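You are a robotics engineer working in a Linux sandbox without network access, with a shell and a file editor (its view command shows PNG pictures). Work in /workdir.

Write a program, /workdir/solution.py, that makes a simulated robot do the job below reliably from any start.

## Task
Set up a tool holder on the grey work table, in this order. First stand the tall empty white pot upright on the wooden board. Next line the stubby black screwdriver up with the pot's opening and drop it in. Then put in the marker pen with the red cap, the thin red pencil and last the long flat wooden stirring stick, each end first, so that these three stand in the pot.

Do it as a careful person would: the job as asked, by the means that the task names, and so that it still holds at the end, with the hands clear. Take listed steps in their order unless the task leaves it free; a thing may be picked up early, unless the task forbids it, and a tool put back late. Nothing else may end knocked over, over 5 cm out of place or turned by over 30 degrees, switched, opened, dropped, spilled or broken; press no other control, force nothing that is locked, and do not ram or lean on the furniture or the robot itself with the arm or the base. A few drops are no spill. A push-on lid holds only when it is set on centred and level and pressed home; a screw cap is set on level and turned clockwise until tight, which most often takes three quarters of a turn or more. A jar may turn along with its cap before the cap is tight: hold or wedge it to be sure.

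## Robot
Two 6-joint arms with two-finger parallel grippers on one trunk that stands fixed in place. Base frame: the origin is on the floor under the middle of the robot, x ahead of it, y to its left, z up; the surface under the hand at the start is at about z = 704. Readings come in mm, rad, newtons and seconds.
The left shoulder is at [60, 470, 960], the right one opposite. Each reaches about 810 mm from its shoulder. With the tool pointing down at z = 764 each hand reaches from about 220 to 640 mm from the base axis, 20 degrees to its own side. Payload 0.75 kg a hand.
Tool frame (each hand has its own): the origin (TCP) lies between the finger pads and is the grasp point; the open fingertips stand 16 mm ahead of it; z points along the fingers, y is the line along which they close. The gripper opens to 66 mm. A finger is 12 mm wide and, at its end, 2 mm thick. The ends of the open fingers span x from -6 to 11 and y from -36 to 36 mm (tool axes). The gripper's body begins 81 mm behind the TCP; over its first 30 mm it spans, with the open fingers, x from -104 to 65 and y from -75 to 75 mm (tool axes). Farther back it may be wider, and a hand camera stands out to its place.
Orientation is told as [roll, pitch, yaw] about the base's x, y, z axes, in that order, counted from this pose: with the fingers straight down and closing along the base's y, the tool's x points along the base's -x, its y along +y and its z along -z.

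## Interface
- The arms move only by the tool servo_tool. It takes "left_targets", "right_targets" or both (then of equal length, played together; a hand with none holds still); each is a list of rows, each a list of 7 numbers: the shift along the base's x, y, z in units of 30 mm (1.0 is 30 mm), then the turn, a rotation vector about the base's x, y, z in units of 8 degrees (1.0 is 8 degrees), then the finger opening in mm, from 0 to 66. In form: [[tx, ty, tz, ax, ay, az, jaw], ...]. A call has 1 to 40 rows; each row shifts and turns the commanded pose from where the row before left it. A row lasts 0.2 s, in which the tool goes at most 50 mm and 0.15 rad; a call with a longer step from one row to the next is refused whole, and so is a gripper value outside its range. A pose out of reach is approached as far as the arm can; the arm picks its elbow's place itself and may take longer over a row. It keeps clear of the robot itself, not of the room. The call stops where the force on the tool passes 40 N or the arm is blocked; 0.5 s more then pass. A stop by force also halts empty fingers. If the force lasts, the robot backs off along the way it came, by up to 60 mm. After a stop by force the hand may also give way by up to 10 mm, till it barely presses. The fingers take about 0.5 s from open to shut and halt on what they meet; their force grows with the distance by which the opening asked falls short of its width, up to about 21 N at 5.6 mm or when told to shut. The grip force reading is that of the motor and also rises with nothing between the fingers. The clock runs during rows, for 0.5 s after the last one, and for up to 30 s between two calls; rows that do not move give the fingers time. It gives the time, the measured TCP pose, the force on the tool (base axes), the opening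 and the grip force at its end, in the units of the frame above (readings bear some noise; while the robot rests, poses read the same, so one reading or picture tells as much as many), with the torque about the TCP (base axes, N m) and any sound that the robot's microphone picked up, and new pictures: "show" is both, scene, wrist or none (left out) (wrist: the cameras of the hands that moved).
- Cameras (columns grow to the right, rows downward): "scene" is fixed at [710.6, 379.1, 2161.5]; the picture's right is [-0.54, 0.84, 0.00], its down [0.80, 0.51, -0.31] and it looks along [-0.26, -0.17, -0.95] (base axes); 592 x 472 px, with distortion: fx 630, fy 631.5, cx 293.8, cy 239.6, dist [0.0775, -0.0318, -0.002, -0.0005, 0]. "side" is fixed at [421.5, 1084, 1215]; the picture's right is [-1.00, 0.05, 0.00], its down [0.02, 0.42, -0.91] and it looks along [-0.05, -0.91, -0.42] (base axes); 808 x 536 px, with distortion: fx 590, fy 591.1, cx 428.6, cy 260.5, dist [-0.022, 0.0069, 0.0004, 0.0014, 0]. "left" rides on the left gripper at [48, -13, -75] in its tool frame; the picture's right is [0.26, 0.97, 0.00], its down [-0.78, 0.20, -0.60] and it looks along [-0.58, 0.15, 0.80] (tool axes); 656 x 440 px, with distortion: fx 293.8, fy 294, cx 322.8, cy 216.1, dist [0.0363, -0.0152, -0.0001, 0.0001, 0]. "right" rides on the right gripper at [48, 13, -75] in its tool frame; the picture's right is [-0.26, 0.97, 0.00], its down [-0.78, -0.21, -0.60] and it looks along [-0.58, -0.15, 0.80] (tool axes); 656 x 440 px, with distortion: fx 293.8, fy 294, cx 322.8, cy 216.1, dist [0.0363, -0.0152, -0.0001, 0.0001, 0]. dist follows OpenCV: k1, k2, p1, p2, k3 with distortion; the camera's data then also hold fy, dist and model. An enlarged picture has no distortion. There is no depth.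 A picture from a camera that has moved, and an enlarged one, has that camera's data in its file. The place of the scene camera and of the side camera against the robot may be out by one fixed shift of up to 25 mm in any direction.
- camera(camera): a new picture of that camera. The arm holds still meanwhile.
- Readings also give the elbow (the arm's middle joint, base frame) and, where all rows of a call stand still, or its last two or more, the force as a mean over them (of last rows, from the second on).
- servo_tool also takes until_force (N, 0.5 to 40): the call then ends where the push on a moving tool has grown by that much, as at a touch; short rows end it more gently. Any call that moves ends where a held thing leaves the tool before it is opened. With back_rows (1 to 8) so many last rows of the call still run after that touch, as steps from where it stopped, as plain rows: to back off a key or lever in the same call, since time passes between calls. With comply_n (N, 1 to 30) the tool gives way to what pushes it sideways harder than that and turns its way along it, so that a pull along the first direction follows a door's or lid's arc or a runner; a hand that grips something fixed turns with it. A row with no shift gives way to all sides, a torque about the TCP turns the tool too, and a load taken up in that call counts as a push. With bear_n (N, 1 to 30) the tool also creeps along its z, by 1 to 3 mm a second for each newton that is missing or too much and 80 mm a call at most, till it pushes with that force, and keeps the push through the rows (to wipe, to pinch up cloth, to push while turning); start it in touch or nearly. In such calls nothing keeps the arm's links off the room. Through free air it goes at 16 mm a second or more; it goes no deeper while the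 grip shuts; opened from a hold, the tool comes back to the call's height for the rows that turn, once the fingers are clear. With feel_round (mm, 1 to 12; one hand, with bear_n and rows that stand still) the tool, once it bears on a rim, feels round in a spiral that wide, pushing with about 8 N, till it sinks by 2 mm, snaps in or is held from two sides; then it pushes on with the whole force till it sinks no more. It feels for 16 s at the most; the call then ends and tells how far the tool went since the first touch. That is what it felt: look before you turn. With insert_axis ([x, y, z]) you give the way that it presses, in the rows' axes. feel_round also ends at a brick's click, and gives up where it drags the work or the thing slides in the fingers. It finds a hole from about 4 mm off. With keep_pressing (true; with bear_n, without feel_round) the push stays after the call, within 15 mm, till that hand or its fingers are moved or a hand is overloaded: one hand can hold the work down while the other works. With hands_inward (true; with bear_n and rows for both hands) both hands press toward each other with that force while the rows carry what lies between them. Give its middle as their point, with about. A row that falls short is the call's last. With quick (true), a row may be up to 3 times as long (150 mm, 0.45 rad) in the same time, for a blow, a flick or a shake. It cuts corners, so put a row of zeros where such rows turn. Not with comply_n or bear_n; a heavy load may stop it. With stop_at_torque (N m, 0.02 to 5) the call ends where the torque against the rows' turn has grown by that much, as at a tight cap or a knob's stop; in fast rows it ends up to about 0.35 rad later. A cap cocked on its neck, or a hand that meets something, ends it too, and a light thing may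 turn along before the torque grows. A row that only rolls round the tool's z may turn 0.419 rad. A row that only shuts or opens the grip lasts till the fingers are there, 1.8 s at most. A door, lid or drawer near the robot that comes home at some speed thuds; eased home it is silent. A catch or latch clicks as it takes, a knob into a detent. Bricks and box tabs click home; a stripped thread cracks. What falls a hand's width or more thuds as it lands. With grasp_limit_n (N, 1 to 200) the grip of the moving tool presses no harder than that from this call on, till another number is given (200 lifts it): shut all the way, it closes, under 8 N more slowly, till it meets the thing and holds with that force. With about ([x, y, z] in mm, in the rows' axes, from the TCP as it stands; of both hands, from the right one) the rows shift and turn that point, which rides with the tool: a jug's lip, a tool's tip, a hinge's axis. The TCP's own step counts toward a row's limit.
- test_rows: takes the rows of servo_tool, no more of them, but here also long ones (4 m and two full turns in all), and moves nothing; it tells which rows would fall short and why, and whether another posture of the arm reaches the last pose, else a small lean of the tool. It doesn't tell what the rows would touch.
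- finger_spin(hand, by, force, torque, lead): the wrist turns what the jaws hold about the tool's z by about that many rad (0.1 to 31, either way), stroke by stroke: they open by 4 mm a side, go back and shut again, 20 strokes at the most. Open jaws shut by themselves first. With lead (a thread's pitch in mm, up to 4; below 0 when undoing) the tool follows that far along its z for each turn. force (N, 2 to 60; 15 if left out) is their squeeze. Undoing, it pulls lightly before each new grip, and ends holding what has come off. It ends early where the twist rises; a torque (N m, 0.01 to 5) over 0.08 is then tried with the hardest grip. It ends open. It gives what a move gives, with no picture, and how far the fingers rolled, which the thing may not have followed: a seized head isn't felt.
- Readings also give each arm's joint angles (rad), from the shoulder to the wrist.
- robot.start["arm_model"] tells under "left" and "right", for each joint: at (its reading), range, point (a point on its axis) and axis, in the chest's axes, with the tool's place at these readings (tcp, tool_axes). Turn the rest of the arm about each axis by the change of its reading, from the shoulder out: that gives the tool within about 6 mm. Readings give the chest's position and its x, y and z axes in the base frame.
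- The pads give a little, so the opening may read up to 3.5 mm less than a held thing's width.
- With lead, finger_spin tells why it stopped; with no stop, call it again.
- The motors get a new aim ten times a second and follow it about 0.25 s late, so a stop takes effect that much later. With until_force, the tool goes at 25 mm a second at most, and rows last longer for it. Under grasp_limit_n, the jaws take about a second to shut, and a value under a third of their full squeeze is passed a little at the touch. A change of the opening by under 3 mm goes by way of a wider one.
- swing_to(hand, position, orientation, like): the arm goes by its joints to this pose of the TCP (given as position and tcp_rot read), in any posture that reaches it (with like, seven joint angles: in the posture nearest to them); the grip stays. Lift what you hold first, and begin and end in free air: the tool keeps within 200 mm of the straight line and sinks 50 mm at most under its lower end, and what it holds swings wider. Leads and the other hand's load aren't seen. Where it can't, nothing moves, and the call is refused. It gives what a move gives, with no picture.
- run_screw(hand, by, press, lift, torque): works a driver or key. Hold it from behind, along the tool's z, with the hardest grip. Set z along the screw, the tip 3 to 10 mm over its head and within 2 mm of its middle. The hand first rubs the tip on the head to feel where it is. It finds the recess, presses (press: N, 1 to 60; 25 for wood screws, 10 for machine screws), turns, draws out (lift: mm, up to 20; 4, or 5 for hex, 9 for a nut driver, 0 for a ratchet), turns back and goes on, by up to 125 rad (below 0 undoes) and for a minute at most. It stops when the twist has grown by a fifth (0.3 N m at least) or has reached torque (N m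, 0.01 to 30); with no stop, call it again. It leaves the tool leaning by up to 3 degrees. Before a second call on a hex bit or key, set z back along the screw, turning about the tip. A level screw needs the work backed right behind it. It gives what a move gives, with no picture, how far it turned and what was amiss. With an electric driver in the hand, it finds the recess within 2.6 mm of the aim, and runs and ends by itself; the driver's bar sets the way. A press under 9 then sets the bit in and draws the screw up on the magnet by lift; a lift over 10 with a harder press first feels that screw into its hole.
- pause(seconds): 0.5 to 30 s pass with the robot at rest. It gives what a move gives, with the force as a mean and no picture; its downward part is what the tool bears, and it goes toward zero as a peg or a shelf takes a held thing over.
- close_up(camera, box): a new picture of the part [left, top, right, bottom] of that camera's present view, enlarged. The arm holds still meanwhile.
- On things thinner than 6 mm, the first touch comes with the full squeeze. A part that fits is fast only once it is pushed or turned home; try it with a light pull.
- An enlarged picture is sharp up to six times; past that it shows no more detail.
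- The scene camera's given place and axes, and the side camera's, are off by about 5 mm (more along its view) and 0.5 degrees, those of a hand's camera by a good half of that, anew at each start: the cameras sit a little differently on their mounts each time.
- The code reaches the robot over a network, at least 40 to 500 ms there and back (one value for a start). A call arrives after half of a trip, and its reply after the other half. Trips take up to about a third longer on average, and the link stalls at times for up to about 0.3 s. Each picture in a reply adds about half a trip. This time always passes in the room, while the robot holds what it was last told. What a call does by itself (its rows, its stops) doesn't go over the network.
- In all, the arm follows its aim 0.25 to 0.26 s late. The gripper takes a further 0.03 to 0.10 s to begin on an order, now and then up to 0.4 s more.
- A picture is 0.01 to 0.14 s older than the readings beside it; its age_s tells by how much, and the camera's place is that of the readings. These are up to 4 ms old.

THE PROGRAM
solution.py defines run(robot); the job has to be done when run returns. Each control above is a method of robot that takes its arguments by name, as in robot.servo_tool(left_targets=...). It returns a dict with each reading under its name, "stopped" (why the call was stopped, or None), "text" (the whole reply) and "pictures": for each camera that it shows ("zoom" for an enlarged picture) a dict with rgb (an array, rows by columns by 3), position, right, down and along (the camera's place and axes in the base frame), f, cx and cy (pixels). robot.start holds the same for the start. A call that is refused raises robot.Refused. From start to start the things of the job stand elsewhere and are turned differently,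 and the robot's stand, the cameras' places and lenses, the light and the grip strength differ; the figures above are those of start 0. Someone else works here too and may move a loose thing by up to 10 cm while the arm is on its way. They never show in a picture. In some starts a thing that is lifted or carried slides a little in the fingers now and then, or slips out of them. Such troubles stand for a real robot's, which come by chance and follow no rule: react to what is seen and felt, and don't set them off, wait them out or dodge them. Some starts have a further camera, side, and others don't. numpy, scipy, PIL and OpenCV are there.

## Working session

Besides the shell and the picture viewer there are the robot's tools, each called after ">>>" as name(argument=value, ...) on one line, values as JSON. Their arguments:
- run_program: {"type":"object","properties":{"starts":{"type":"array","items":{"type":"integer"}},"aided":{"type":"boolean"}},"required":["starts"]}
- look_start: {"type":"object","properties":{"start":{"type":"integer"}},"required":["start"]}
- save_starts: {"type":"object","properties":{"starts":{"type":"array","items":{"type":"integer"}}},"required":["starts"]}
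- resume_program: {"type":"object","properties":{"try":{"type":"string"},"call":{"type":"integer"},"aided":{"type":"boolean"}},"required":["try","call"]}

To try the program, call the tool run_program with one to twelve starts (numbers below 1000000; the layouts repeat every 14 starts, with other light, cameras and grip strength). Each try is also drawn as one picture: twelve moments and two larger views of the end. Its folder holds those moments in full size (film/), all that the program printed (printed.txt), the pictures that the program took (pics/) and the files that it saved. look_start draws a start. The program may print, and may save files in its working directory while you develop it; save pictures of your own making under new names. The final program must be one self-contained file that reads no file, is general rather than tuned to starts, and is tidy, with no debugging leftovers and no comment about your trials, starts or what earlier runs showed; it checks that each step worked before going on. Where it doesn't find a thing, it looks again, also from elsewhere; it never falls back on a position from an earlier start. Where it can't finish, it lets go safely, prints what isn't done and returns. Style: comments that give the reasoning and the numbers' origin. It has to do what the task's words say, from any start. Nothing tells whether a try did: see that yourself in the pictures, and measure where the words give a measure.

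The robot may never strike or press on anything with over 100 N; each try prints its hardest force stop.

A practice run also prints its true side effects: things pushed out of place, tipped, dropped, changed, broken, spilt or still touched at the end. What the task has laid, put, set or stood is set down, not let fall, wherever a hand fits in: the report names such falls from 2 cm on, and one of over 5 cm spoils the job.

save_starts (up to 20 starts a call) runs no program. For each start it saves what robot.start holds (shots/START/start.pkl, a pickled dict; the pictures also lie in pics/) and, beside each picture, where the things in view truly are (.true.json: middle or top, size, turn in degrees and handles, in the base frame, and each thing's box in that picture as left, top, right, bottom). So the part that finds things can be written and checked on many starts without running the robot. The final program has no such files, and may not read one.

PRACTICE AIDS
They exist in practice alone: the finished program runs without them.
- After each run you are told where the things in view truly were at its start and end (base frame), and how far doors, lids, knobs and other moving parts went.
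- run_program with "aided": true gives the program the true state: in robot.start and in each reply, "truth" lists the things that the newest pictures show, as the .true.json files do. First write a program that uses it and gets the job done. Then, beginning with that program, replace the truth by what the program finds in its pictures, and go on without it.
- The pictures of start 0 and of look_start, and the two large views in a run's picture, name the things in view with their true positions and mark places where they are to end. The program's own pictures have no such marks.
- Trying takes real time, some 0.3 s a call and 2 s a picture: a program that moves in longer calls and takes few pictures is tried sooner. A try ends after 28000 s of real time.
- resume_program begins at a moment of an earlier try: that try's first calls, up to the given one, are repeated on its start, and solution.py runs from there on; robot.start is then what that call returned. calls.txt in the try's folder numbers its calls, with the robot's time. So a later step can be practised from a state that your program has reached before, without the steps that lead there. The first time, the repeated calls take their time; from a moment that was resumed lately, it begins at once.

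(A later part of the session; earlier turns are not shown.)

View /tmp/a.png

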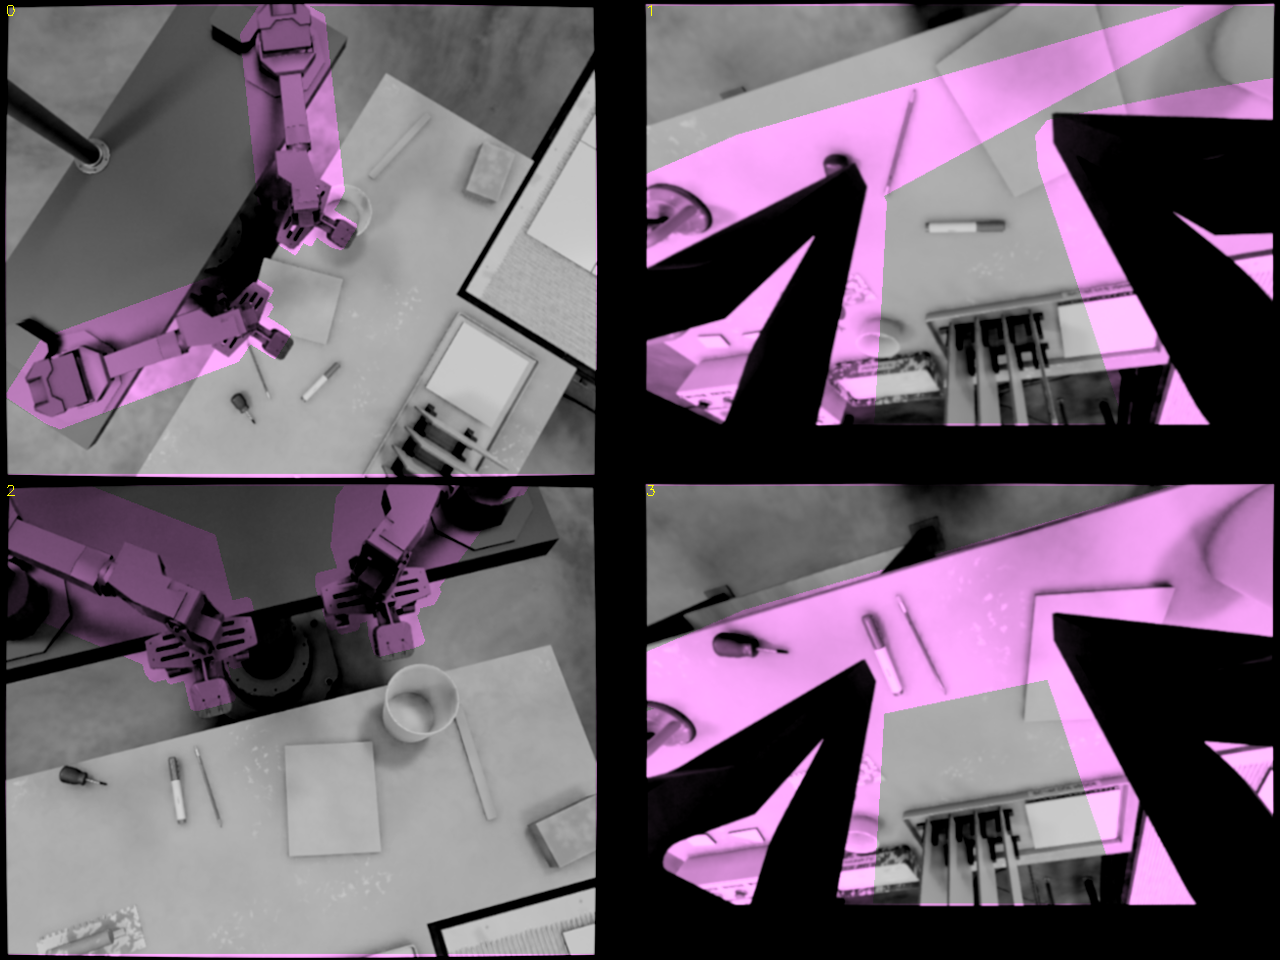

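```bash
cd /workdir; ls -la . src dev runs; cat src/1_base.py
```

```text
.:
total 40
drwxr-xr-x  8 agent agent 4096 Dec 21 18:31 .
drwxr-xr-x 22 root  root  4096 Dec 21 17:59 ..
drwxr-xr-x  2 agent agent 4096 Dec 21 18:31 dev
drwxr-xr-x  2 agent agent 4096 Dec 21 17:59 pics
drwxr-xr-x  7 agent agent 4096 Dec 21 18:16 runs
drwxr-xr-x 22 agent agent 4096 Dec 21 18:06 shots
-rw-r--r--  1 agent agent 5270 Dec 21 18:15 solution.py
drwxr-xr-x  2 agent agent 4096 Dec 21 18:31 src
drwxr-xr-x  3 agent agent 4096 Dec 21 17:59 start0

dev:
total 56
drwxr-xr-x 2 agent agent 4096 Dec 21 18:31 .
drwxr-xr-x 8 agent agent 4096 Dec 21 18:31 ..
-rw-r--r-- 1 agent agent 1027 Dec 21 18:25 col.py
-rw-r--r-- 1 agent agent 1560 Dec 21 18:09 common.py
-rw-r--r-- 1 agent agent 1675 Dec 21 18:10 exp1.py
-rw-r--r-- 1 agent agent 1295 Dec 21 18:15 exp2.py
-rw-r--r-- 1 agent agent 2079 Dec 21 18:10 explib.py
-rw-r--r-- 1 agent agent 1116 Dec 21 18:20 fitm.py
-rw-r--r-- 1 agent agent 1896 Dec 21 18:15 kin.py
-rw-r--r-- 1 agent agent  484 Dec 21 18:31 lib.py
-rw-r--r-- 1 agent agent 2158 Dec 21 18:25 meas.py
-rw-r--r-- 1 agent agent  849 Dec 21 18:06 mont.py
-rw-r--r-- 1 agent agent 2666 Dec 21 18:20 pnp.py
-rw-r--r-- 1 agent agent  697 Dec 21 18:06 summ.py

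runs:
total 28
drwxr-xr-x 7 agent agent 4096 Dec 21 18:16 .
drwxr-xr-x 8 agent agent 4096 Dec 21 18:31 ..
drwxr-xr-x 4 agent agent 4096 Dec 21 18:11 002_start3
drwxr-xr-x 4 agent agent 4096 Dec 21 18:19 003_start11
drwxr-xr-x 4 agent agent 4096 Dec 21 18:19 003_start13
drwxr-xr-x 4 agent agent 4096 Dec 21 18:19 003_start3
drwxr-xr-x 4 agent agent 4096 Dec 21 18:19 003_start9

src:
total 44
drwxr-xr-x 2 agent agent  4096 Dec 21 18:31 .
drwxr-xr-x 8 agent agent  4096 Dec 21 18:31 ..
-rw-r--r-- 1 agent agent  8957 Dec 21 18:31 1_base.py
-rw-r--r-- 1 agent agent  9792 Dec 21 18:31 2_arm.py
-rw-r--r-- 1 agent agent 11639 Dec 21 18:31 3_vision.py
"""Set up a tool holder: pot on the board, then screwdriver, marker, pencil and stick into it.

Both arms first calibrate their joints and cameras on the board. Every step then runs as
survey, plan, look closely, act, check, and is repeated from the survey if a check fails.

A long thing is pinched near one end with the fingers slanted towards the other end, so that
the fingers still point downward when it hangs upright. Its foot can then be set on the pot's
floor and its top leant on the wall before it is let go.

Units are mm and rad. Poses are 4x4 matrices in the base frame; most functions take stacks.
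"""
from dataclasses import dataclass
from itertools import product

import cv2
import numpy as np
from scipy.ndimage import map_coordinates
from scipy.optimize import least_squares
from scipy.spatial.transform import Rotation

DEG = np.pi / 180
UP = np.array([0.0, 0.0, 1.0])

# The table's height is the task's; the other sizes were measured in enlarged pictures.
TABLE = 704.0
BOARD = np.array([220.0, 180.0, 12.0])
POT_HEIGHT, POT_FLOOR = 130.0, 4.0
POT_RIM_RADIUS, POT_FLOOR_RADIUS, POT_WALL = 66.7, 52.5, 2.5    # radii to the wall's middle
PLATFORM_FRONT, PLATFORM_TOP = 175.0, 833.0                     # the plate the arms stand on
WORK_AREA = np.array([[210.0, -760.0], [760.0, 760.0]])         # from that plate to full reach


class Setback(Exception):
    """A step did not go as planned; it is tried again from a fresh survey."""


# ---------------------------------------------------------------------------------- geometry

def unit(v):
    return v / np.maximum(np.linalg.norm(v, axis=-1, keepdims=True), 1e-9)


def turn(rotvec):
    rotvec = np.asarray(rotvec, float)
    return Rotation.from_rotvec(rotvec.reshape(-1, 3)).as_matrix().reshape(rotvec.shape + (3,))


def about_y(angle):
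    return turn(np.multiply.outer(angle, [0.0, 1.0, 0.0]))


def about_z(angle):
    return turn(np.multiply.outer(angle, UP))


def heading(azimuth, tilt=np.pi / 2):
    """Unit vector at this azimuth, tilted from straight up (level by default)."""
    parts = np.sin(tilt) * np.cos(azimuth), np.sin(tilt) * np.sin(azimuth), np.cos(tilt)
    return np.stack(np.broadcast_arrays(*parts), -1)


def pose(rotation=np.eye(3), position=np.zeros(3)):
    out = np.zeros(np.broadcast_shapes(rotation.shape[:-2], np.shape(position)[:-1]) + (4, 4))
    out[..., :3, :3], out[..., :3, 3], out[..., 3, 3] = rotation, position, 1.0
    return out


def shifted(poses, shift):
    return pose(position=shift) @ poses


def transform(poses, points):
    return points @ np.swapaxes(poses[..., :3, :3], -1, -2) + poses[..., None, :3, 3]


def rotvec_between(first, second):
    change = second[..., :3, :3] @ np.swapaxes(first[..., :3, :3], -1, -2)
    return Rotation.from_matrix(change).as_rotvec()


def grid(*values):
    """All combinations of the values, one per row."""
    return np.stack(np.meshgrid(*values, indexing="ij"), -1).reshape(-1, len(values)).astype(float)


def circle(count):
    return np.arange(count) * 2 * np.pi / count


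def ramp(value, low, high):
    return np.clip((value - low) / (high - low), 0.0, 1.0)


def shortfall(value, wanted):
    return np.maximum(wanted - value, 0.0)


def outline(half_length, half_width, count):
    """Points round a rectangle, `count` to a side."""
    t = np.linspace(-1, 1, count)
    return np.vstack([grid(t, [-1, 1]), grid([-1, 1], t)]) * [half_length, half_width]


# ------------------------------------------------------------------------------------ things

@dataclass(eq=False)
class Shape:
    """How a thing looks and how it is handled. Its own x axis runs along its length."""
    name: str
    length: float
    width: float
    height: float
    key: tuple              # (colour, x): a spot that has this colour, to start a search from
    marks: list             # (colour, weight, points x y): present if weight > 0, else absent
    profile: tuple = ()     # (from x, to x, radius): the round sections that stand in for it
    grips: tuple = ()       # x of the fingertips, if the +x end or the -x end is to go in first
    slants: tuple = ()      # fingers' angles from the vertical in degrees, the best first

    def spheres(self, spacing=6.0):
        """Centres (own frame) and radii of spheres that cover the thing."""
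        rows = [(x, 0, 0, r) for a, b, r in self.profile
                for x in np.linspace(a, b, int((b - a) / spacing) + 2)]
        return np.array(rows)[:, :3], np.array(rows)[:, 3]


BOARD_SHAPE = Shape(
    "board", *BOARD, key=("wood", 0),
    marks=[("wood", 1.0, np.vstack([outline(103, 83, 8), outline(50, 40, 2)])),
           ("wood", -1.0, outline(118, 98, 8))])

# Handle from x = -47 to 6, bright shaft to 32, black tip to 47. Held where the handle is fattest.
SCREWDRIVER = Shape(
    "screwdriver", 95, 36, 33, key=("dark", -22),
    marks=[("dark", 0.85, np.vstack([grid(np.linspace(-40, -18, 4), [-13, 0, 13]),
                                     grid([-44, -9, 2], [-8, 0, 8])])),
           ("dark", 0.15, grid([36, 40, 44], [0])),
           ("dark", -0.9, np.vstack([grid([-42, -30, -18], [-23, 23]), grid([-53], [-10, 0, 10]),
                                     grid([-4], [-19, 19]), grid([12, 26, 40], [-9, 9])]))],
    profile=((-32, -24, 17), (-18, -6, 14), (6, 44, 3)), grips=(-22, -28), slants=(30, 15, 0))

# Red plug up to x = -60, white barrel to 18, then the red cap. It is hardly longer than the pot
# is deep, so it needs the grip nearest to its end and the most slant.
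MARKER = Shape(
    "marker", 135, 20, 18, key=("red", 44),
    marks=[("red", 0.65, grid(np.linspace(23, 65, 7), [-6, 0, 6])),
           ("red", 0.35, grid([-65.5, -62.5], [-5, 0, 5])),
           ("red", -0.6, grid(np.linspace(-56, 15, 8), [-6, 6])),
           ("red", -0.6, np.vstack([grid([-64, 25, 44, 63], [-14, 14]),
                                    grid([-72, 72], [-5, 0, 5])]))],
    profile=((-59, 59, 9),), grips=(-51, 51), slants=(38, 32, 44, 25))

# Eraser up to x = -77, bright ferrule to -64, red barrel to 71, then the wooden point.
PENCIL = Shape(
    "pencil", 172, 8, 8, key=("red", 3),
    marks=[("red", 0.9, grid(np.linspace(-61, 68, 16), [-2.2, 2.2])),
           ("red", 0.1, grid([-85, -82, -79], [0])),
           ("red", -0.3, grid([-91, -73, -70, -67, 74, 78, 84, 90], [0])),
           ("red", -1.0, grid(np.linspace(-61, 68, 10), [-9, 9]))],
    profile=((-82, 82, 4),), grips=(-54, 54), slants=(30, 22, 38, 14))

# Held well in from its end: that keeps its weight's lever short and the hand above the pencil.
STICK = Shape(
    "stick", 240, 22, 8, key=("pale", 0),
    marks=[("pale", 0.8, grid(np.linspace(-105, 105, 12), [-6, 0, 6])),
           ("pale", 0.2, grid([-117, -113, 113, 117], [-6, 0, 6])),
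           ("pale", -1.0, grid(np.linspace(-110, 110, 10), [-16, 16])),
           ("pale", -0.3, grid([-128, -124, 124, 128], [-6, 0, 6]))],
    profile=((-112, 112, 9),), grips=(-65, 65), slants=(22, 30, 14, 38, 5))

TOOLS = (SCREWDRIVER, MARKER, PENCIL, STICK)        # in the order that the task gives


def along(middle, direction):
    """Pose of a long thing: x along it, y level."""
    side = unit(np.cross(UP, direction) + [0, 1e-6, 0])
    return pose(np.stack([direction, side, np.cross(direction, side)], -1), middle)


def inside_board(board, points):
    """How far within the board's edge the points lie, seen from above."""
    local = (points[..., :2] - board[:2, 3]) @ board[:2, :2]
    return np.min(BOARD[:2] / 2 - np.abs(local), axis=-1)


def support_height(board, points):
    if board is None:
        return np.full(points.shape[:-1], TABLE)
    return TABLE + BOARD[2] * (inside_board(board, points) > 0)


def wall_radius(height):
    """Radius of the pot's wall at this height over its foot."""
    return np.interp(height, [POT_FLOOR, POT_HEIGHT], [POT_FLOOR_RADIUS, POT_RIM_RADIUS])


def lean_angle(shape, foot, azimuth):
    """Tilt at which a thing with its foot there (from the pot's axis) meets the wall or rim."""
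    radius = shape.height / 2 if shape is not SCREWDRIVER else shape.width / 2
    low, high = np.zeros(len(foot)), np.full(len(foot), 75 * DEG)
    for _ in range(10):
        tilt = (low + high) / 2
        reach = np.minimum(shape.length - radius / 2, (POT_HEIGHT - POT_FLOOR) / np.cos(tilt))
        top = reach[:, None] * heading(azimuth, tilt)
        room = wall_radius(POT_FLOOR + top[:, 2]) - POT_WALL / 2 - radius
        touches = np.linalg.norm(foot + top[:, :2], axis=1) > room
        low, high = np.where(touches, low, tilt), np.where(touches, tilt, high)
    return low


def standing(shape, pot, foot, azimuth, tilt, end):
    """Pose of a thing that stands on its +x (end = 1) or -x (end = -1) end in the pot."""
    axis = heading(azimuth, tilt)
    lift = POT_FLOOR + np.sin(tilt) * (shape.height / 2 if shape is not SCREWDRIVER else 2.0)
    return along(pot + np.c_[foot, lift] + axis * shape.length / 2, -end * axis)
```

```bash
cd /workdir; cat src/2_arm.py
```

```text
# -------------------------------------------------------------------------------------- arms

FINGERTIP = np.array([-6.0, 0.0, 16.0])     # the corner that is lowest when the fingers slant
OPEN = 66.0


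def block(near, far):
    """Corners of a block between two rectangles, each given as (z, x from, x to, y from, y to)."""
    return np.array([[x, y, z] for z, x0, x1, y0, y1 in (near, far)
                     for x in (x0, x1) for y in (y0, y1)], float)


def surface_points(corners, spacing):
    """Points on the faces of a block, about `spacing` apart."""
    corners = corners.reshape(2, 2, 2, 3)
    counts = [int(np.linalg.norm(np.diff(corners, axis=k), axis=-1).max() / spacing) + 2
              for k in range(3)]
    t = grid(*[np.linspace(0, 1, n) for n in counts])
    t = t[((t == 0) | (t == 1)).any(axis=1)]
    w = np.stack([1 - t, t], -1)
    return np.einsum("ni,nj,nk,ijkd->nd", w[:, 0], w[:, 1], w[:, 2], corners)


def finger_blocks(jaw):
    """The wedge-shaped fingers in the tool frame, as enlarged side pictures show them."""
    blocks = []
    for side in (-1, 1):
        stations = [(z, -half, half, side * (jaw / 2), side * (jaw / 2 + thick))
                    for z, half, thick in ((16, 6, 2), (-18, 19, 19), (-52, 31, 25), (-81, 22, 25))]
        blocks += [block(a, b) for a, b in zip(stations, stations[1:])]
    return blocks


class Arm:
    """Kinematics and motion of one arm. Joint vectors hold true angles: reading plus offset."""

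    def __init__(self, robot, side):
        self.robot, self.side, self.reading, self.jaw = robot, side, robot.start, OPEN
        model = robot.start["arm_model"][side]
        joints = np.array(model["point"]) + robot.start["chest position"]
        self.shoulder, upper, fore = joints[1], joints[3] - joints[1], joints[5] - joints[3]
        hand = np.subtract(model["tcp"], model["point"][5])
        self.lengths = np.linalg.norm([upper, fore, hand], axis=1)
        self.sign = model["axis"][0][2]             # the roll joints of the two arms are mirrored
        outward = np.cross(model["axis"][1], UP)
        self.crank = np.arctan2(upper @ outward, upper[2]) - model["at"][1]

        # Margins cover the offsets and the sag. A nearly straight elbow (third) or wrist (fifth)
        # is left out: there the arm cannot follow tool rows and its force reading runs wild.
        self.limits = np.delete(model["range"], 2, axis=0) + [0.15, -0.15]
        self.limits[2], self.limits[3], self.limits[4, 0] = (0.68, 2.55), (-2.3, 2.3), 0.35

        self.offsets, self.camera_error = np.zeros(6), np.eye(4)
        read_tool = self.tool_pose(self.joints)
        self.camera_mount = np.linalg.inv(read_tool) @ camera_pose(robot.start["pictures"][side])
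        y = self.camera_mount[1, 3]
        self.body = [block((-81, -33, 33, -75, 75), (-111, -33, 33, -75, 75)),      # finger rail
                     block((-89, -90, -60, -24, 24), (-140, -104, -30, -24, 24)),   # bracket
                     block((-67, 46, 58, y - 10, y + 10), (-92, 33, 74, y - 10, y + 10)),  # camera
                     block((-111, -32, 32, -32, 32), (-225, -40, 40, -40, 40))]     # wrist

    @property
    def joints(self):
        return np.delete(self.reading[self.side + "_joint angles"], 2) + self.offsets

    @property
    def tool(self):
        return self.tool_pose(self.joints)

    @property
    def opening(self):
        return self.reading[self.side + "_gripper_width"]

    def skeleton(self, q):
        """Elbow, wrist and tool pose."""
        plane = about_z(self.sign * q[..., 0])
        elbow = self.shoulder + self.lengths[0] * (plane @ about_y(q[..., 1] + self.crank))[..., 2]
        fore = plane @ about_y(q[..., 1] + q[..., 2])
        wrist = elbow + self.lengths[1] * fore[..., 2]
        axes = (fore @ about_z(self.sign * q[..., 3]) @ about_y(q[..., 4])
                @ about_z(self.sign * q[..., 5]))
        return elbow, wrist, pose(axes, wrist + self.lengths[2] * axes[..., 2])

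    def tool_pose(self, q):
        return self.skeleton(q)[2]

    def solve(self, tool):
        """Joints for a tool pose, elbow up; a pose too far off comes out with a straight elbow."""
        upper, fore, hand = self.lengths
        w = tool[..., :3, 3] - hand * tool[..., :3, 2] - self.shoulder
        span = np.clip(np.linalg.norm(w, axis=-1), 50, upper + fore - 0.1)
        azimuth = np.arctan2(w[..., 1], w[..., 0])
        lift = (np.arctan2(np.hypot(w[..., 0], w[..., 1]), w[..., 2])
                - np.arccos((upper**2 + span**2 - fore**2) / (2 * upper * span)))
        bend = np.arccos((span**2 - upper**2 - fore**2) / (2 * upper * fore))
        m = np.swapaxes(about_z(azimuth) @ about_y(lift + bend), -1, -2) @ tool[..., :3, :3]
        return np.stack([self.sign * azimuth, lift - self.crank, bend + self.crank,
                         self.sign * np.arctan2(m[..., 1, 2], m[..., 0, 2]),
                         np.arccos(np.clip(m[..., 2, 2], -1, 1)),
                         self.sign * np.arctan2(m[..., 2, 1], -m[..., 2, 0])], -1)

    def strain(self, tools):
        """Cost of passing through these poses (first axis): 0 if easy, inf if out of reach."""
        q = self.solve(tools)
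        margin = np.minimum(q - self.limits[:, 0], self.limits[:, 1] - q).min(axis=(0, -1))
        feasible = (margin >= 0) & (np.ptp(q, axis=0).max(axis=-1) < 1.5)    # no wrist flips
        return np.where(feasible, (shortfall(margin, 0.2) / 0.2) ** 2, np.inf)

    def hand_points(self, jaw, spacing):
        return np.vstack([surface_points(b, spacing) for b in finger_blocks(jaw) + self.body[:3]]
                         + [surface_points(self.body[3], 2 * spacing)])

    def solids(self):
        """Convex parts of the whole arm as it stands, to blank it out in pictures."""
        elbow, wrist, tool = self.skeleton(self.joints)
        cube = 50 * grid([-1, 1], [-1, 1], [-1, 1])
        return ([transform(tool, b) for b in finger_blocks(self.opening) + self.body]
                + [np.vstack([a + cube, elbow + cube]) for a in (self.shoulder, wrist)])

    def true_camera(self, read_camera, read_joints):
        correction = (self.tool_pose(read_joints + self.offsets)
                      @ np.linalg.inv(self.tool_pose(read_joints)))
        return correction @ read_camera @ self.camera_error

    def follow(self, path, **options):
        """Play a joint path, one row per step; returns why it stopped early, or None.

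        The path starts at the measured joints and only its differences are sent. Whatever lead
        the command has over the soft joints is thus kept, and need not be known.
        """
        tools = self.tool_pose(path - self.offsets)
        rows = np.c_[np.diff(tools[:, :3, 3], axis=0) / 30,
                     rotvec_between(tools[:-1], tools[1:]) / (8 * DEG),
                     np.full(len(path) - 1, self.jaw)]
        for part in np.array_split(rows, -(-len(rows) // 40)):
            self.reading = self.robot.servo_tool(**{self.side + "_targets": part.tolist()},
                                                 **options)
            if self.reading["stopped"]:
                break
        return self.reading["stopped"]

    def sweep(self, waypoints, step):
        """Go through joint waypoints, easing in and out, at most `step` mm a row."""
        corners = np.vstack([self.joints, waypoints])
        dense = np.vstack([np.linspace(a, b, 40, endpoint=False)
                           for a, b in zip(corners, corners[1:])] + [corners[-1]])
        tools = self.tool_pose(dense)
        # A turn counts as the way of a point 330 mm out: the fastest step of 45 mm is then
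        # 0.136 rad, just within a row's limit.
        effort = np.maximum(np.linalg.norm(np.diff(tools[:, :3, 3], axis=0), axis=1),
                            330 * np.linalg.norm(rotvec_between(tools[:-1], tools[1:]), axis=1))
        effort = np.r_[0, np.cumsum(effort + 1e-6)]
        count = int(effort[-1] / step) + 4
        pace = np.minimum(np.minimum(np.arange(1, count + 1), np.arange(count, 0, -1)), 3)
        stations = np.r_[0, np.cumsum(pace)] / pace.sum() * effort[-1]
        return self.follow(np.stack([np.interp(stations, effort, q) for q in dense.T], -1))

    def line(self, goal, step=12.0, **options):
        """Move the tool straight to a pose."""
        start = self.tool
        shift, spin = goal[:3, 3] - start[:3, 3], rotvec_between(start, goal)
        count = int(max(np.linalg.norm(shift), 330 * np.linalg.norm(spin)) / step) + 1
        t = np.linspace(0, 1, count + 1)[:, None]
        tools = pose(turn(t * spin) @ start[:3, :3], start[:3, 3] + t * shift)
        return self.follow(self.solve(tools), **options)

    def settle(self, goal, tolerance=2.5, step=12.0):
        """Move straight to a pose, then make up for what joint friction has held back."""
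        for _ in range(3):
            stopped = self.line(goal, step)
            if stopped:
                raise Setback(stopped)
            miss = np.linalg.norm(goal[:3, 3] - self.tool[:3, 3])
            if max(miss, 120 * np.linalg.norm(rotvec_between(self.tool, goal))) < tolerance:
                break

    def touch_down(self, goal, beyond, force):
        """Sink slowly to the goal and up to `beyond` past it, ending where something is met."""
        self.line(shifted(goal, -beyond * UP), step=3.0, until_force=force)
        return self.tool[2, 3] - goal[2, 3]

    def set_jaw(self, jaw, rows=1):
        """Open or shut at rest, gradually if over several rows."""
        widths = np.r_[np.linspace(min(self.opening, OPEN), jaw, rows + 1)[1:], jaw].clip(0, OPEN)
        self.jaw = jaw
        self.reading = self.robot.servo_tool(
            **{self.side + "_targets": [[0.0] * 6 + [float(w)] for w in widths]})
```

```bash
cd /workdir; cat src/3_vision.py; cat dev/lib.py dev/common.py dev/mont.py; cat /tmp/t.py
```

```text
# ------------------------------------------------------------------------------------ vision

def camera_pose(picture):
    axes = np.stack([picture["right"], picture["down"], picture["along"]], -1)
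    return pose(Rotation.from_matrix(axes).as_matrix(), np.asarray(picture["position"], float))


def in_work_area(points):
    return np.all((points[..., :2] > WORK_AREA[0]) & (points[..., :2] < WORK_AREA[1]), axis=-1)


class View:
    """An undistorted picture with its camera pose and maps of the colours that matter."""

    def __init__(self, picture, camera, solids=(), board=None):
        self.camera = camera
        self.focal = np.array([picture["f"], picture.get("fy", picture["f"])])
        self.centre = np.array([picture["cx"], picture["cy"]])
        image = np.asarray(picture["rgb"], np.float32)
        self.size = np.array(image.shape[1::-1])
        if picture.get("dist") is not None:
            matrix = np.diag([*self.focal, 1.0])
            matrix[:2, 2] = self.centre
            image = cv2.undistort(image, matrix, np.asarray(picture["dist"], float))
        self.seen = np.pad(np.ones(self.size[::-1] - 12, np.uint8), 6)
        self.hide(solids)

        # Differences of log channels, taken against the table, do not depend on exposure or
        # colour cast. In these terms the stick has red 0.055 and yellow 0.12, the board 0.12
        # and 0.18, red lacquer 0.6 and 0 (0.15 in glare), and the black handle light -0.8.
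        r, g, b = np.moveaxis(np.log(cv2.GaussianBlur(image, (0, 0), 0.7) + 8), -1, 0)
        tones = np.stack([(r + g + b) / 3, r - g, g - b], -1)
        self.light, red, yellow = np.moveaxis(tones - self.table_tone(tones, board), -1, 0)
        self.warmth = red + yellow
        is_red = ramp(red - 0.8 * np.maximum(yellow, 0), 0.06, 0.2)
        wood = (ramp(yellow + red / 2, 0.05, 0.11) * ramp(yellow, 0.5, 0.35) * (1 - is_red)
                * ramp(self.light, -0.9, -0.6))
        self.colours = {
            "red": is_red, "wood": wood, "pale": wood * ramp(red, 0.12, 0.09),
            "dark": ramp(self.light, -0.4, -0.65) * ramp(red, -0.09, -0.04) * ramp(red, 0.3, 0.15),
            "table": (np.hypot(red, yellow) < 0.07) * ramp(self.light, -0.6, -0.4)}

    def table_tone(self, tones, board):
        """The commonest tone among the brighter pixels that fall on the bare work area."""
        pixels = grid(np.arange(0, self.size[0], 4), np.arange(0, self.size[1], 4))
        u, v = pixels.astype(int).T
        ground = self.on_plane(pixels, TABLE)
        bare = in_work_area(ground) & (self.seen[v, u] > 0)
        if board is not None:
            bare &= inside_board(board, ground) < -30
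        samples = tones[v, u][bare if bare.sum() > 200 else self.seen[v, u] > 0]
        samples = samples[samples[:, 0] > np.percentile(samples[:, 0], 80) - 0.4]
        trials = samples[::len(samples) // 100 + 1, None, 1:]
        alike = np.linalg.norm(samples[:, 1:] - trials, axis=-1) < 0.035
        return np.median(samples[alike[alike.sum(axis=1).argmax()]], axis=0)

    def hide(self, solids):
        """Mark what lies behind these convex solids as unseen, with 4 mm to spare."""
        spare = 4 * np.vstack([np.eye(3), -np.eye(3)])
        for corners in solids:
            points = (corners[:, None] + spare).reshape(-1, 3)
            points = points[(points - self.camera[:3, 3]) @ self.camera[:3, 2] > 8]
            if len(points) > 2:
                hull = cv2.convexHull(self.project(points).astype(np.int32))
                cv2.fillConvexPoly(self.seen, hull, 0)

    def project(self, points):
        local = (points - self.camera[:3, 3]) @ self.camera[:3, :3]
        return local[..., :2] / np.maximum(local[..., 2:], 1.0) * self.focal + self.centre

    def on_plane(self, pixels, height):
        rays = np.c_[(pixels - self.centre) / self.focal, np.ones(len(pixels))]
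        rays = rays @ self.camera[:3, :3].T
        return self.camera[:3, 3] + rays * (height - self.camera[2, 3]) / rays[:, 2:].clip(max=-1e-3)

    @staticmethod
    def sample(image, pixels, order=1):
        return map_coordinates(image, [pixels[..., 1], pixels[..., 0]], np.float32, order=order)

    def plan_view(self, image, height, area, cell):
        """The image laid on a level plane (rows along x), and where it was seen."""
        axes = [np.arange(low, high, cell) for low, high in area.T]
        pixels = self.project(grid(*axes, [height])).reshape(len(axes[0]), len(axes[1]), 2)
        return self.sample(image, pixels), self.sample(self.seen, pixels, 0)


def agreement(shape, views, poses):
    """How well each pose explains the pictures: 1 at best, 0 if hidden, below 0 if absent."""
    total = np.zeros(len(poses))
    for view in views:
        middle, axis, across = poses[:, :3, 3], poses[:, :3, 0], poses[:, :3, 1]
        if shape is not BOARD_SHAPE:        # a round thing shows its width square to the sight line
            across = unit(np.cross(axis, middle - view.camera[:3, 3]))
        for colour, weight, spots in shape.marks:
            pixels = view.project(middle[:, None] + spots @ np.stack([axis, across], 1))
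            value = view.sample(view.colours[colour], pixels)
            if weight > 0:                  # a miss counts half, since glare can bleach a colour
                value = 1.5 * value - 0.5
            total += weight * (value * view.sample(view.seen, pixels, 0)).mean(axis=1)
    return total / len(views)


def best_fit(shape, views, trials, to_pose):
    """Refine the most promising of the trials (x, y, angle); returns agreement and pose."""
    def rate(parameters):
        return agreement(shape, views, to_pose(parameters))

    if not len(trials):
        return -1.0, None
    scores = np.concatenate([rate(part) for part in np.array_split(trials, len(trials) // 8000 + 1)])
    noise, results = np.random.default_rng(0), []
    for _ in range(4):
        guess = trials[scores.argmax()]
        scores[np.all(np.abs(trials - guess) < [25, 25, 0.5], axis=1)] = -np.inf
        for spread in (1.0, 0.7, 0.5, 0.35, 0.25, 0.15):
            cloud = guess + spread * noise.normal(size=(150, 3)) * [5, 5, 4 * DEG]
            guess = cloud[np.argsort(-rate(cloud))[:15]].mean(axis=0)
        results.append((rate(guess[None])[0], to_pose(guess[None])[0]))
    return max(results, key=lambda result: result[0])


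def lying(shape, height_at):
    """Turns (x, y, azimuth) into the pose of the thing lying on whatever is there."""
    def to_pose(p):
        return along(np.c_[p[:, :2], height_at(p) + shape.height / 2], heading(p[:, 2]))
    return to_pose


def find_lying(shape, views, board, allowed):
    """Best place of a lying thing among the allowed ones, tried from all spots of its colour."""
    colour, key_x = shape.key
    spots = np.vstack([view.on_plane(
        np.argwhere((view.colours[colour] > 0.6) & (view.seen > 0))[:, ::-1], TABLE + shape.height)
        for view in views])
    cell = np.clip(shape.width / 3, 4, 14)
    spots = np.unique(np.round(spots[allowed(spots), :2] / cell), axis=0) * cell
    index, azimuth = grid(np.arange(len(spots)), circle(72)).T
    trials = np.c_[spots[index.astype(int)] - key_x * heading(azimuth)[:, :2], azimuth]
    return best_fit(shape, views, trials, lying(shape, lambda p: support_height(board, p)))


def find_in_pot(shape, views, pot):
    """Best place of a thing within the pot: leaning on its wall or, if it fits, lying flat."""
    trials = grid(np.arange(-45, 46, 6), np.arange(-45, 46, 6), circle(48))
    trials = trials[np.hypot(trials[:, 0], trials[:, 1]) < 46]

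    def leaning(end):
        return lambda p: standing(shape, pot, p[:, :2], p[:, 2],
                                  lean_angle(shape, p[:, :2], p[:, 2]), end)

    fits = [best_fit(shape, views, trials, leaning(end)) for end in (1, -1)]
    if shape.length < 2 * POT_FLOOR_RADIUS:
        flat = trials[np.hypot(trials[:, 0], trials[:, 1]) < 20] + [*pot[:2], 0]
        floor = lying(shape, lambda p: np.full(len(p), pot[2] + POT_FLOOR))
        fits.append(best_fit(shape, views, flat, floor))
    return max(fits, key=lambda fit: fit[0])


def find_rim(view, foot_height, area):
    """The pot's rim is a thin bright ring of known size; returns its strength and the pot's foot.

    The strength is the share of the ring that stands out by 5 % or more from its surroundings.
    """
    margin = int(POT_RIM_RADIUS) + 8
    area = area + [[-margin], [margin]]
    light, seen = view.plan_view(view.light, foot_height + POT_HEIGHT, area, 1.0)
    ridge = np.clip((light - cv2.GaussianBlur(light, (0, 0), 3.5)) / 0.05, -1, 1)
    steps = np.arange(-margin, margin + 1)
    ring = np.exp(-(np.hypot(steps, steps[:, None]) - POT_RIM_RADIUS) ** 2)
    ridge *= cv2.erode(seen, np.ones((7, 7)))
    strength = cv2.filter2D(ridge, -1, ring / ring.sum())[margin:-margin, margin:-margin]
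    peak = np.unravel_index(strength.argmax(), strength.shape)
    return strength[peak], np.r_[area[0] + margin + peak, foot_height]


def board_edges(view, board, reach):
    """Points of the board's outline (own frame), the pixels where they show, and edge normals."""
    t, found = np.linspace(-0.9, 0.9, 30)[:, None], []
    for normal in np.array([[1, 0, 0], [-1, 0, 0], [0, 1, 0], [0, -1, 0]]):
        points = (normal + t * np.cross(UP, normal)) * BOARD / 2
        outward = board[:3, :3] @ normal
        # Where the camera sees a side face, the outline is that face's lower edge.
        sees_side = outward @ (view.camera[:3, 3] - transform(board, points)[0]) > 0
        points[:, 2] = -BOARD[2] / 2 if sees_side else BOARD[2] / 2
        world = transform(board, points)
        pixels = view.project(world)
        tangent = unit(pixels[-1] - pixels[0])
        across = np.array([-tangent[1], tangent[0]])
        across *= np.sign(across @ (view.project(world[0] + outward) - pixels[0]))
        scan = pixels[:, None] + np.arange(-reach, reach + 0.1, 0.2)[:, None] * across
        drop = (view.sample(view.warmth, scan - 1.5 * across)
                - view.sample(view.warmth, scan + 1.5 * across))
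        edge = scan[np.arange(len(scan)), drop.argmax(axis=1)]
        good = ((view.sample(view.seen, scan, 0).min(axis=1) > 0) & (drop.max(axis=1) > 0.06)
                & (view.sample(view.colours["wood"], edge - 4 * across) > 0.5))
        found.append(np.c_[points, edge, np.tile(across, (len(edge), 1))][good])
    return np.vstack(found)


def edge_misses(view, board, edges):
    pixels = view.project(transform(board, edges[:, :3]))
    return np.sum((pixels - edges[:, 3:5]) * edges[:, 5:], axis=1)


def nudge(six):
    """A small change of pose: three shifts, then a rotation vector."""
    return pose(turn(six[3:]), six[:3])


def trace_board(view, board, spread):
    """Fit the board's outline, starting from a rough pose; returns the pose and the edge points.

    All six freedoms are fitted, since the camera may be off as well. The pose changes about
    the camera, by about `spread` (three mm, three rad) at the most.
    """
    change, edges = np.zeros(6), np.zeros((0, 7))

    def moved(x):
        return view.camera @ nudge(x * spread) @ np.linalg.inv(view.camera) @ board

    for reach in (12, 6, 3):
        edges = board_edges(view, moved(change), reach * np.clip(0.4 * view.focal[0] / np.linalg.norm(
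            view.camera[:3, 3] - board[:3, 3]) + 0.5, 0.6, 1.0))
        if len(edges) < 25:
            break
        change = least_squares(lambda x: np.r_[edge_misses(view, moved(x), edges), x], change,
                               loss="cauchy", f_scale=reach / 4).x
    return moved(change), edges

import sys,glob,types
sys.path.insert(0,'/workdir/dev')
from common import *
def source(): return ''.join(open(f).read() for f in sorted(glob.glob('/workdir/src/[0-9]_*.py')))
def module():
    open('/tmp/sol_dev.py','w').write(source()); sys.path.insert(0,'/tmp')
    import sol_dev; return sol_dev
NAMES={'board':'sample board','screwdriver':'stubby screwdriver','marker':'marker pen','pencil':'pencil','stick':'stirring stick'}
class Fake:
    def __init__(s,start): s.start=start
import pickle,json,glob,os,sys,numpy as np,cv2
sys.path.insert(0,'/workdir/dev'); sys.path.insert(0,'/workdir')
from mont import mont
np.set_printoptions(precision=2,suppress=True,linewidth=160)
def load(s):
    d=pickle.load(open(f'/workdir/shots/{s}/start.pkl','rb'))
    T={}
    for f in glob.glob(f'/workdir/shots/{s}/pics/*.true.json'):
        for t in json.load(open(f))['things']: T[t['name']]=t
    return d,T
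def proj(p,X):
    X=np.atleast_2d(X)-p['position']; R=np.array([p['right'],p['down'],p['along']])
    c=X@R.T; x=c[:,0]/c[:,2]; y=c[:,1]/c[:,2]
    k=p.get('dist'); 
    if k is not None:
        r=x*x+y*y; g=1+k[0]*r+k[1]*r*r+k[4]*r**3
        x,y=x*g+2*k[2]*x*y+k[3]*(r+2*x*x),y*g+k[2]*(r+2*y*y)+2*k[3]*x*y
    return np.c_[p['f']*x+p['cx'],p.get('fy',p['f'])*y+p['cy']]
def rect(t,z=None):
    a=np.radians(t['yaw']); u=np.array([np.cos(a),np.sin(a),0]); v=np.array([-u[1],u[0],0]); c=np.array(t['centre'],float)
    if z is not None: c[2]=z
    return np.array([c+u*i*t['size'][0]/2+v*j*t['size'][1]/2 for i,j in((1,1),(-1,1),(-1,-1),(1,-1))])
def circ(c,r,z,n=48):
    a=np.linspace(0,2*np.pi,n); return np.c_[c[0]+r*np.cos(a),c[1]+r*np.sin(a),np.full(n,z)]
def draw(p,T):
    im=p['rgb'][:,:,::-1].copy()
    for n,t in T.items():
        if n=='mixing pot': L=[circ(t['centre'],66.5,t['foot_top_z'][1])]
        elif n=='sample board': L=[rect(t,716)]
        elif 'size' in t: L=[rect(t)]
        else: continue
        for P in L: cv2.polylines(im,[(proj(p,P)*16).astype(np.int32)],True,(255,0,255),1,cv2.LINE_AA,4)
    return im
import sys,cv2,numpy as np
def mont(files,out,cols=3,w=640,h=480,labels=None):
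    ims=[]
    for i,f in enumerate(files):
        im=cv2.imread(f) if isinstance(f,str) else f
        if im is None: im=np.zeros((h,w,3),np.uint8)
        s=min(w/im.shape[1],h/im.shape[0])
        im=cv2.resize(im,None,fx=s,fy=s,interpolation=cv2.INTER_AREA if s<1 else cv2.INTER_CUBIC)
        c=np.zeros((h,w,3),np.uint8); c[:min(h,im.shape[0]),:min(w,im.shape[1])]=im[:h,:w]
        lab=labels[i] if labels else (f[-40:] if isinstance(f,str) else str(i))
        cv2.putText(c,lab,(5,15),0,0.5,(0,255,255),1)
        ims.append(c)
    while len(ims)%cols: ims.append(np.zeros((h,w,3),np.uint8))
    cv2.imwrite(out,np.vstack([np.hstack(ims[i:i+cols]) for i in range(0,len(ims),cols)]))
if __name__=='__main__':
    mont(sys.argv[3:],sys.argv[1],int(sys.argv[2]))
import sys; sys.path.insert(0,'/workdir/dev')
from lib import *; import time
S=module()
ims=[]
for s in range(20):
    d,T=load(s); arms=[S.Arm(Fake(d),h) for h in('left','right')]; p=d['pictures']['scene']; t0=time.time()
    sol=[x for a in arms for x in a.solids()]
    v=S.View(p,S.camera_pose(p),sol)
    sc,b=S.find_lying(S.BOARD_SHAPE,[v],None,S.in_work_area)
    b2,e=S.trace_board(v,b,np.array([15,15,15,.01,.01,.01]))
    t=T['sample board']; yaw=np.radians(t['yaw']); yaw+=np.pi*(S.heading(yaw)@b[:3,0]<0); bt=S.along(np.array(t['centre']),S.heading(yaw))
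    v=S.View(p,bt@np.linalg.inv(b2)@v.camera,sol,bt)
    st,pot=S.find_rim(v,704,S.WORK_AREA)
    o=f'{s} board {sc:.2f} n{len(e)} pot {st:.2f} {np.linalg.norm(pot[:2]-T["mixing pot"]["centre"][:2]):.0f}'
    for sh in S.TOOLS:
        sc,P=S.find_lying(sh,[v],bt,S.in_work_area); t=T[NAMES[sh.name]]
        o+=f' | {sh.name[:3]} {sc:.2f}'
        if P is not None: o+=f' {np.linalg.norm(P[:2,3]-t["centre"][:2]):3.0f} {(np.degrees(np.arctan2(P[1,0],P[0,0]))-t["yaw"]+90)%360-90:4.0f}'
    print(o,'%.1fs'%(time.time()-t0))
    if s in(3,8):
        w=S.View(d['pictures']['right'],S.camera_pose(d['pictures']['right']),sol)
        for vv in(v,w):
            ims.append((np.clip(vv.light*110+170,0,255)[...,None]*np.where(vv.seen[...,None],[1,1,1],[1.5,1,1.5])).clip(0,255).astype(np.uint8))
mont(ims,'/tmp/a.png',2)
```

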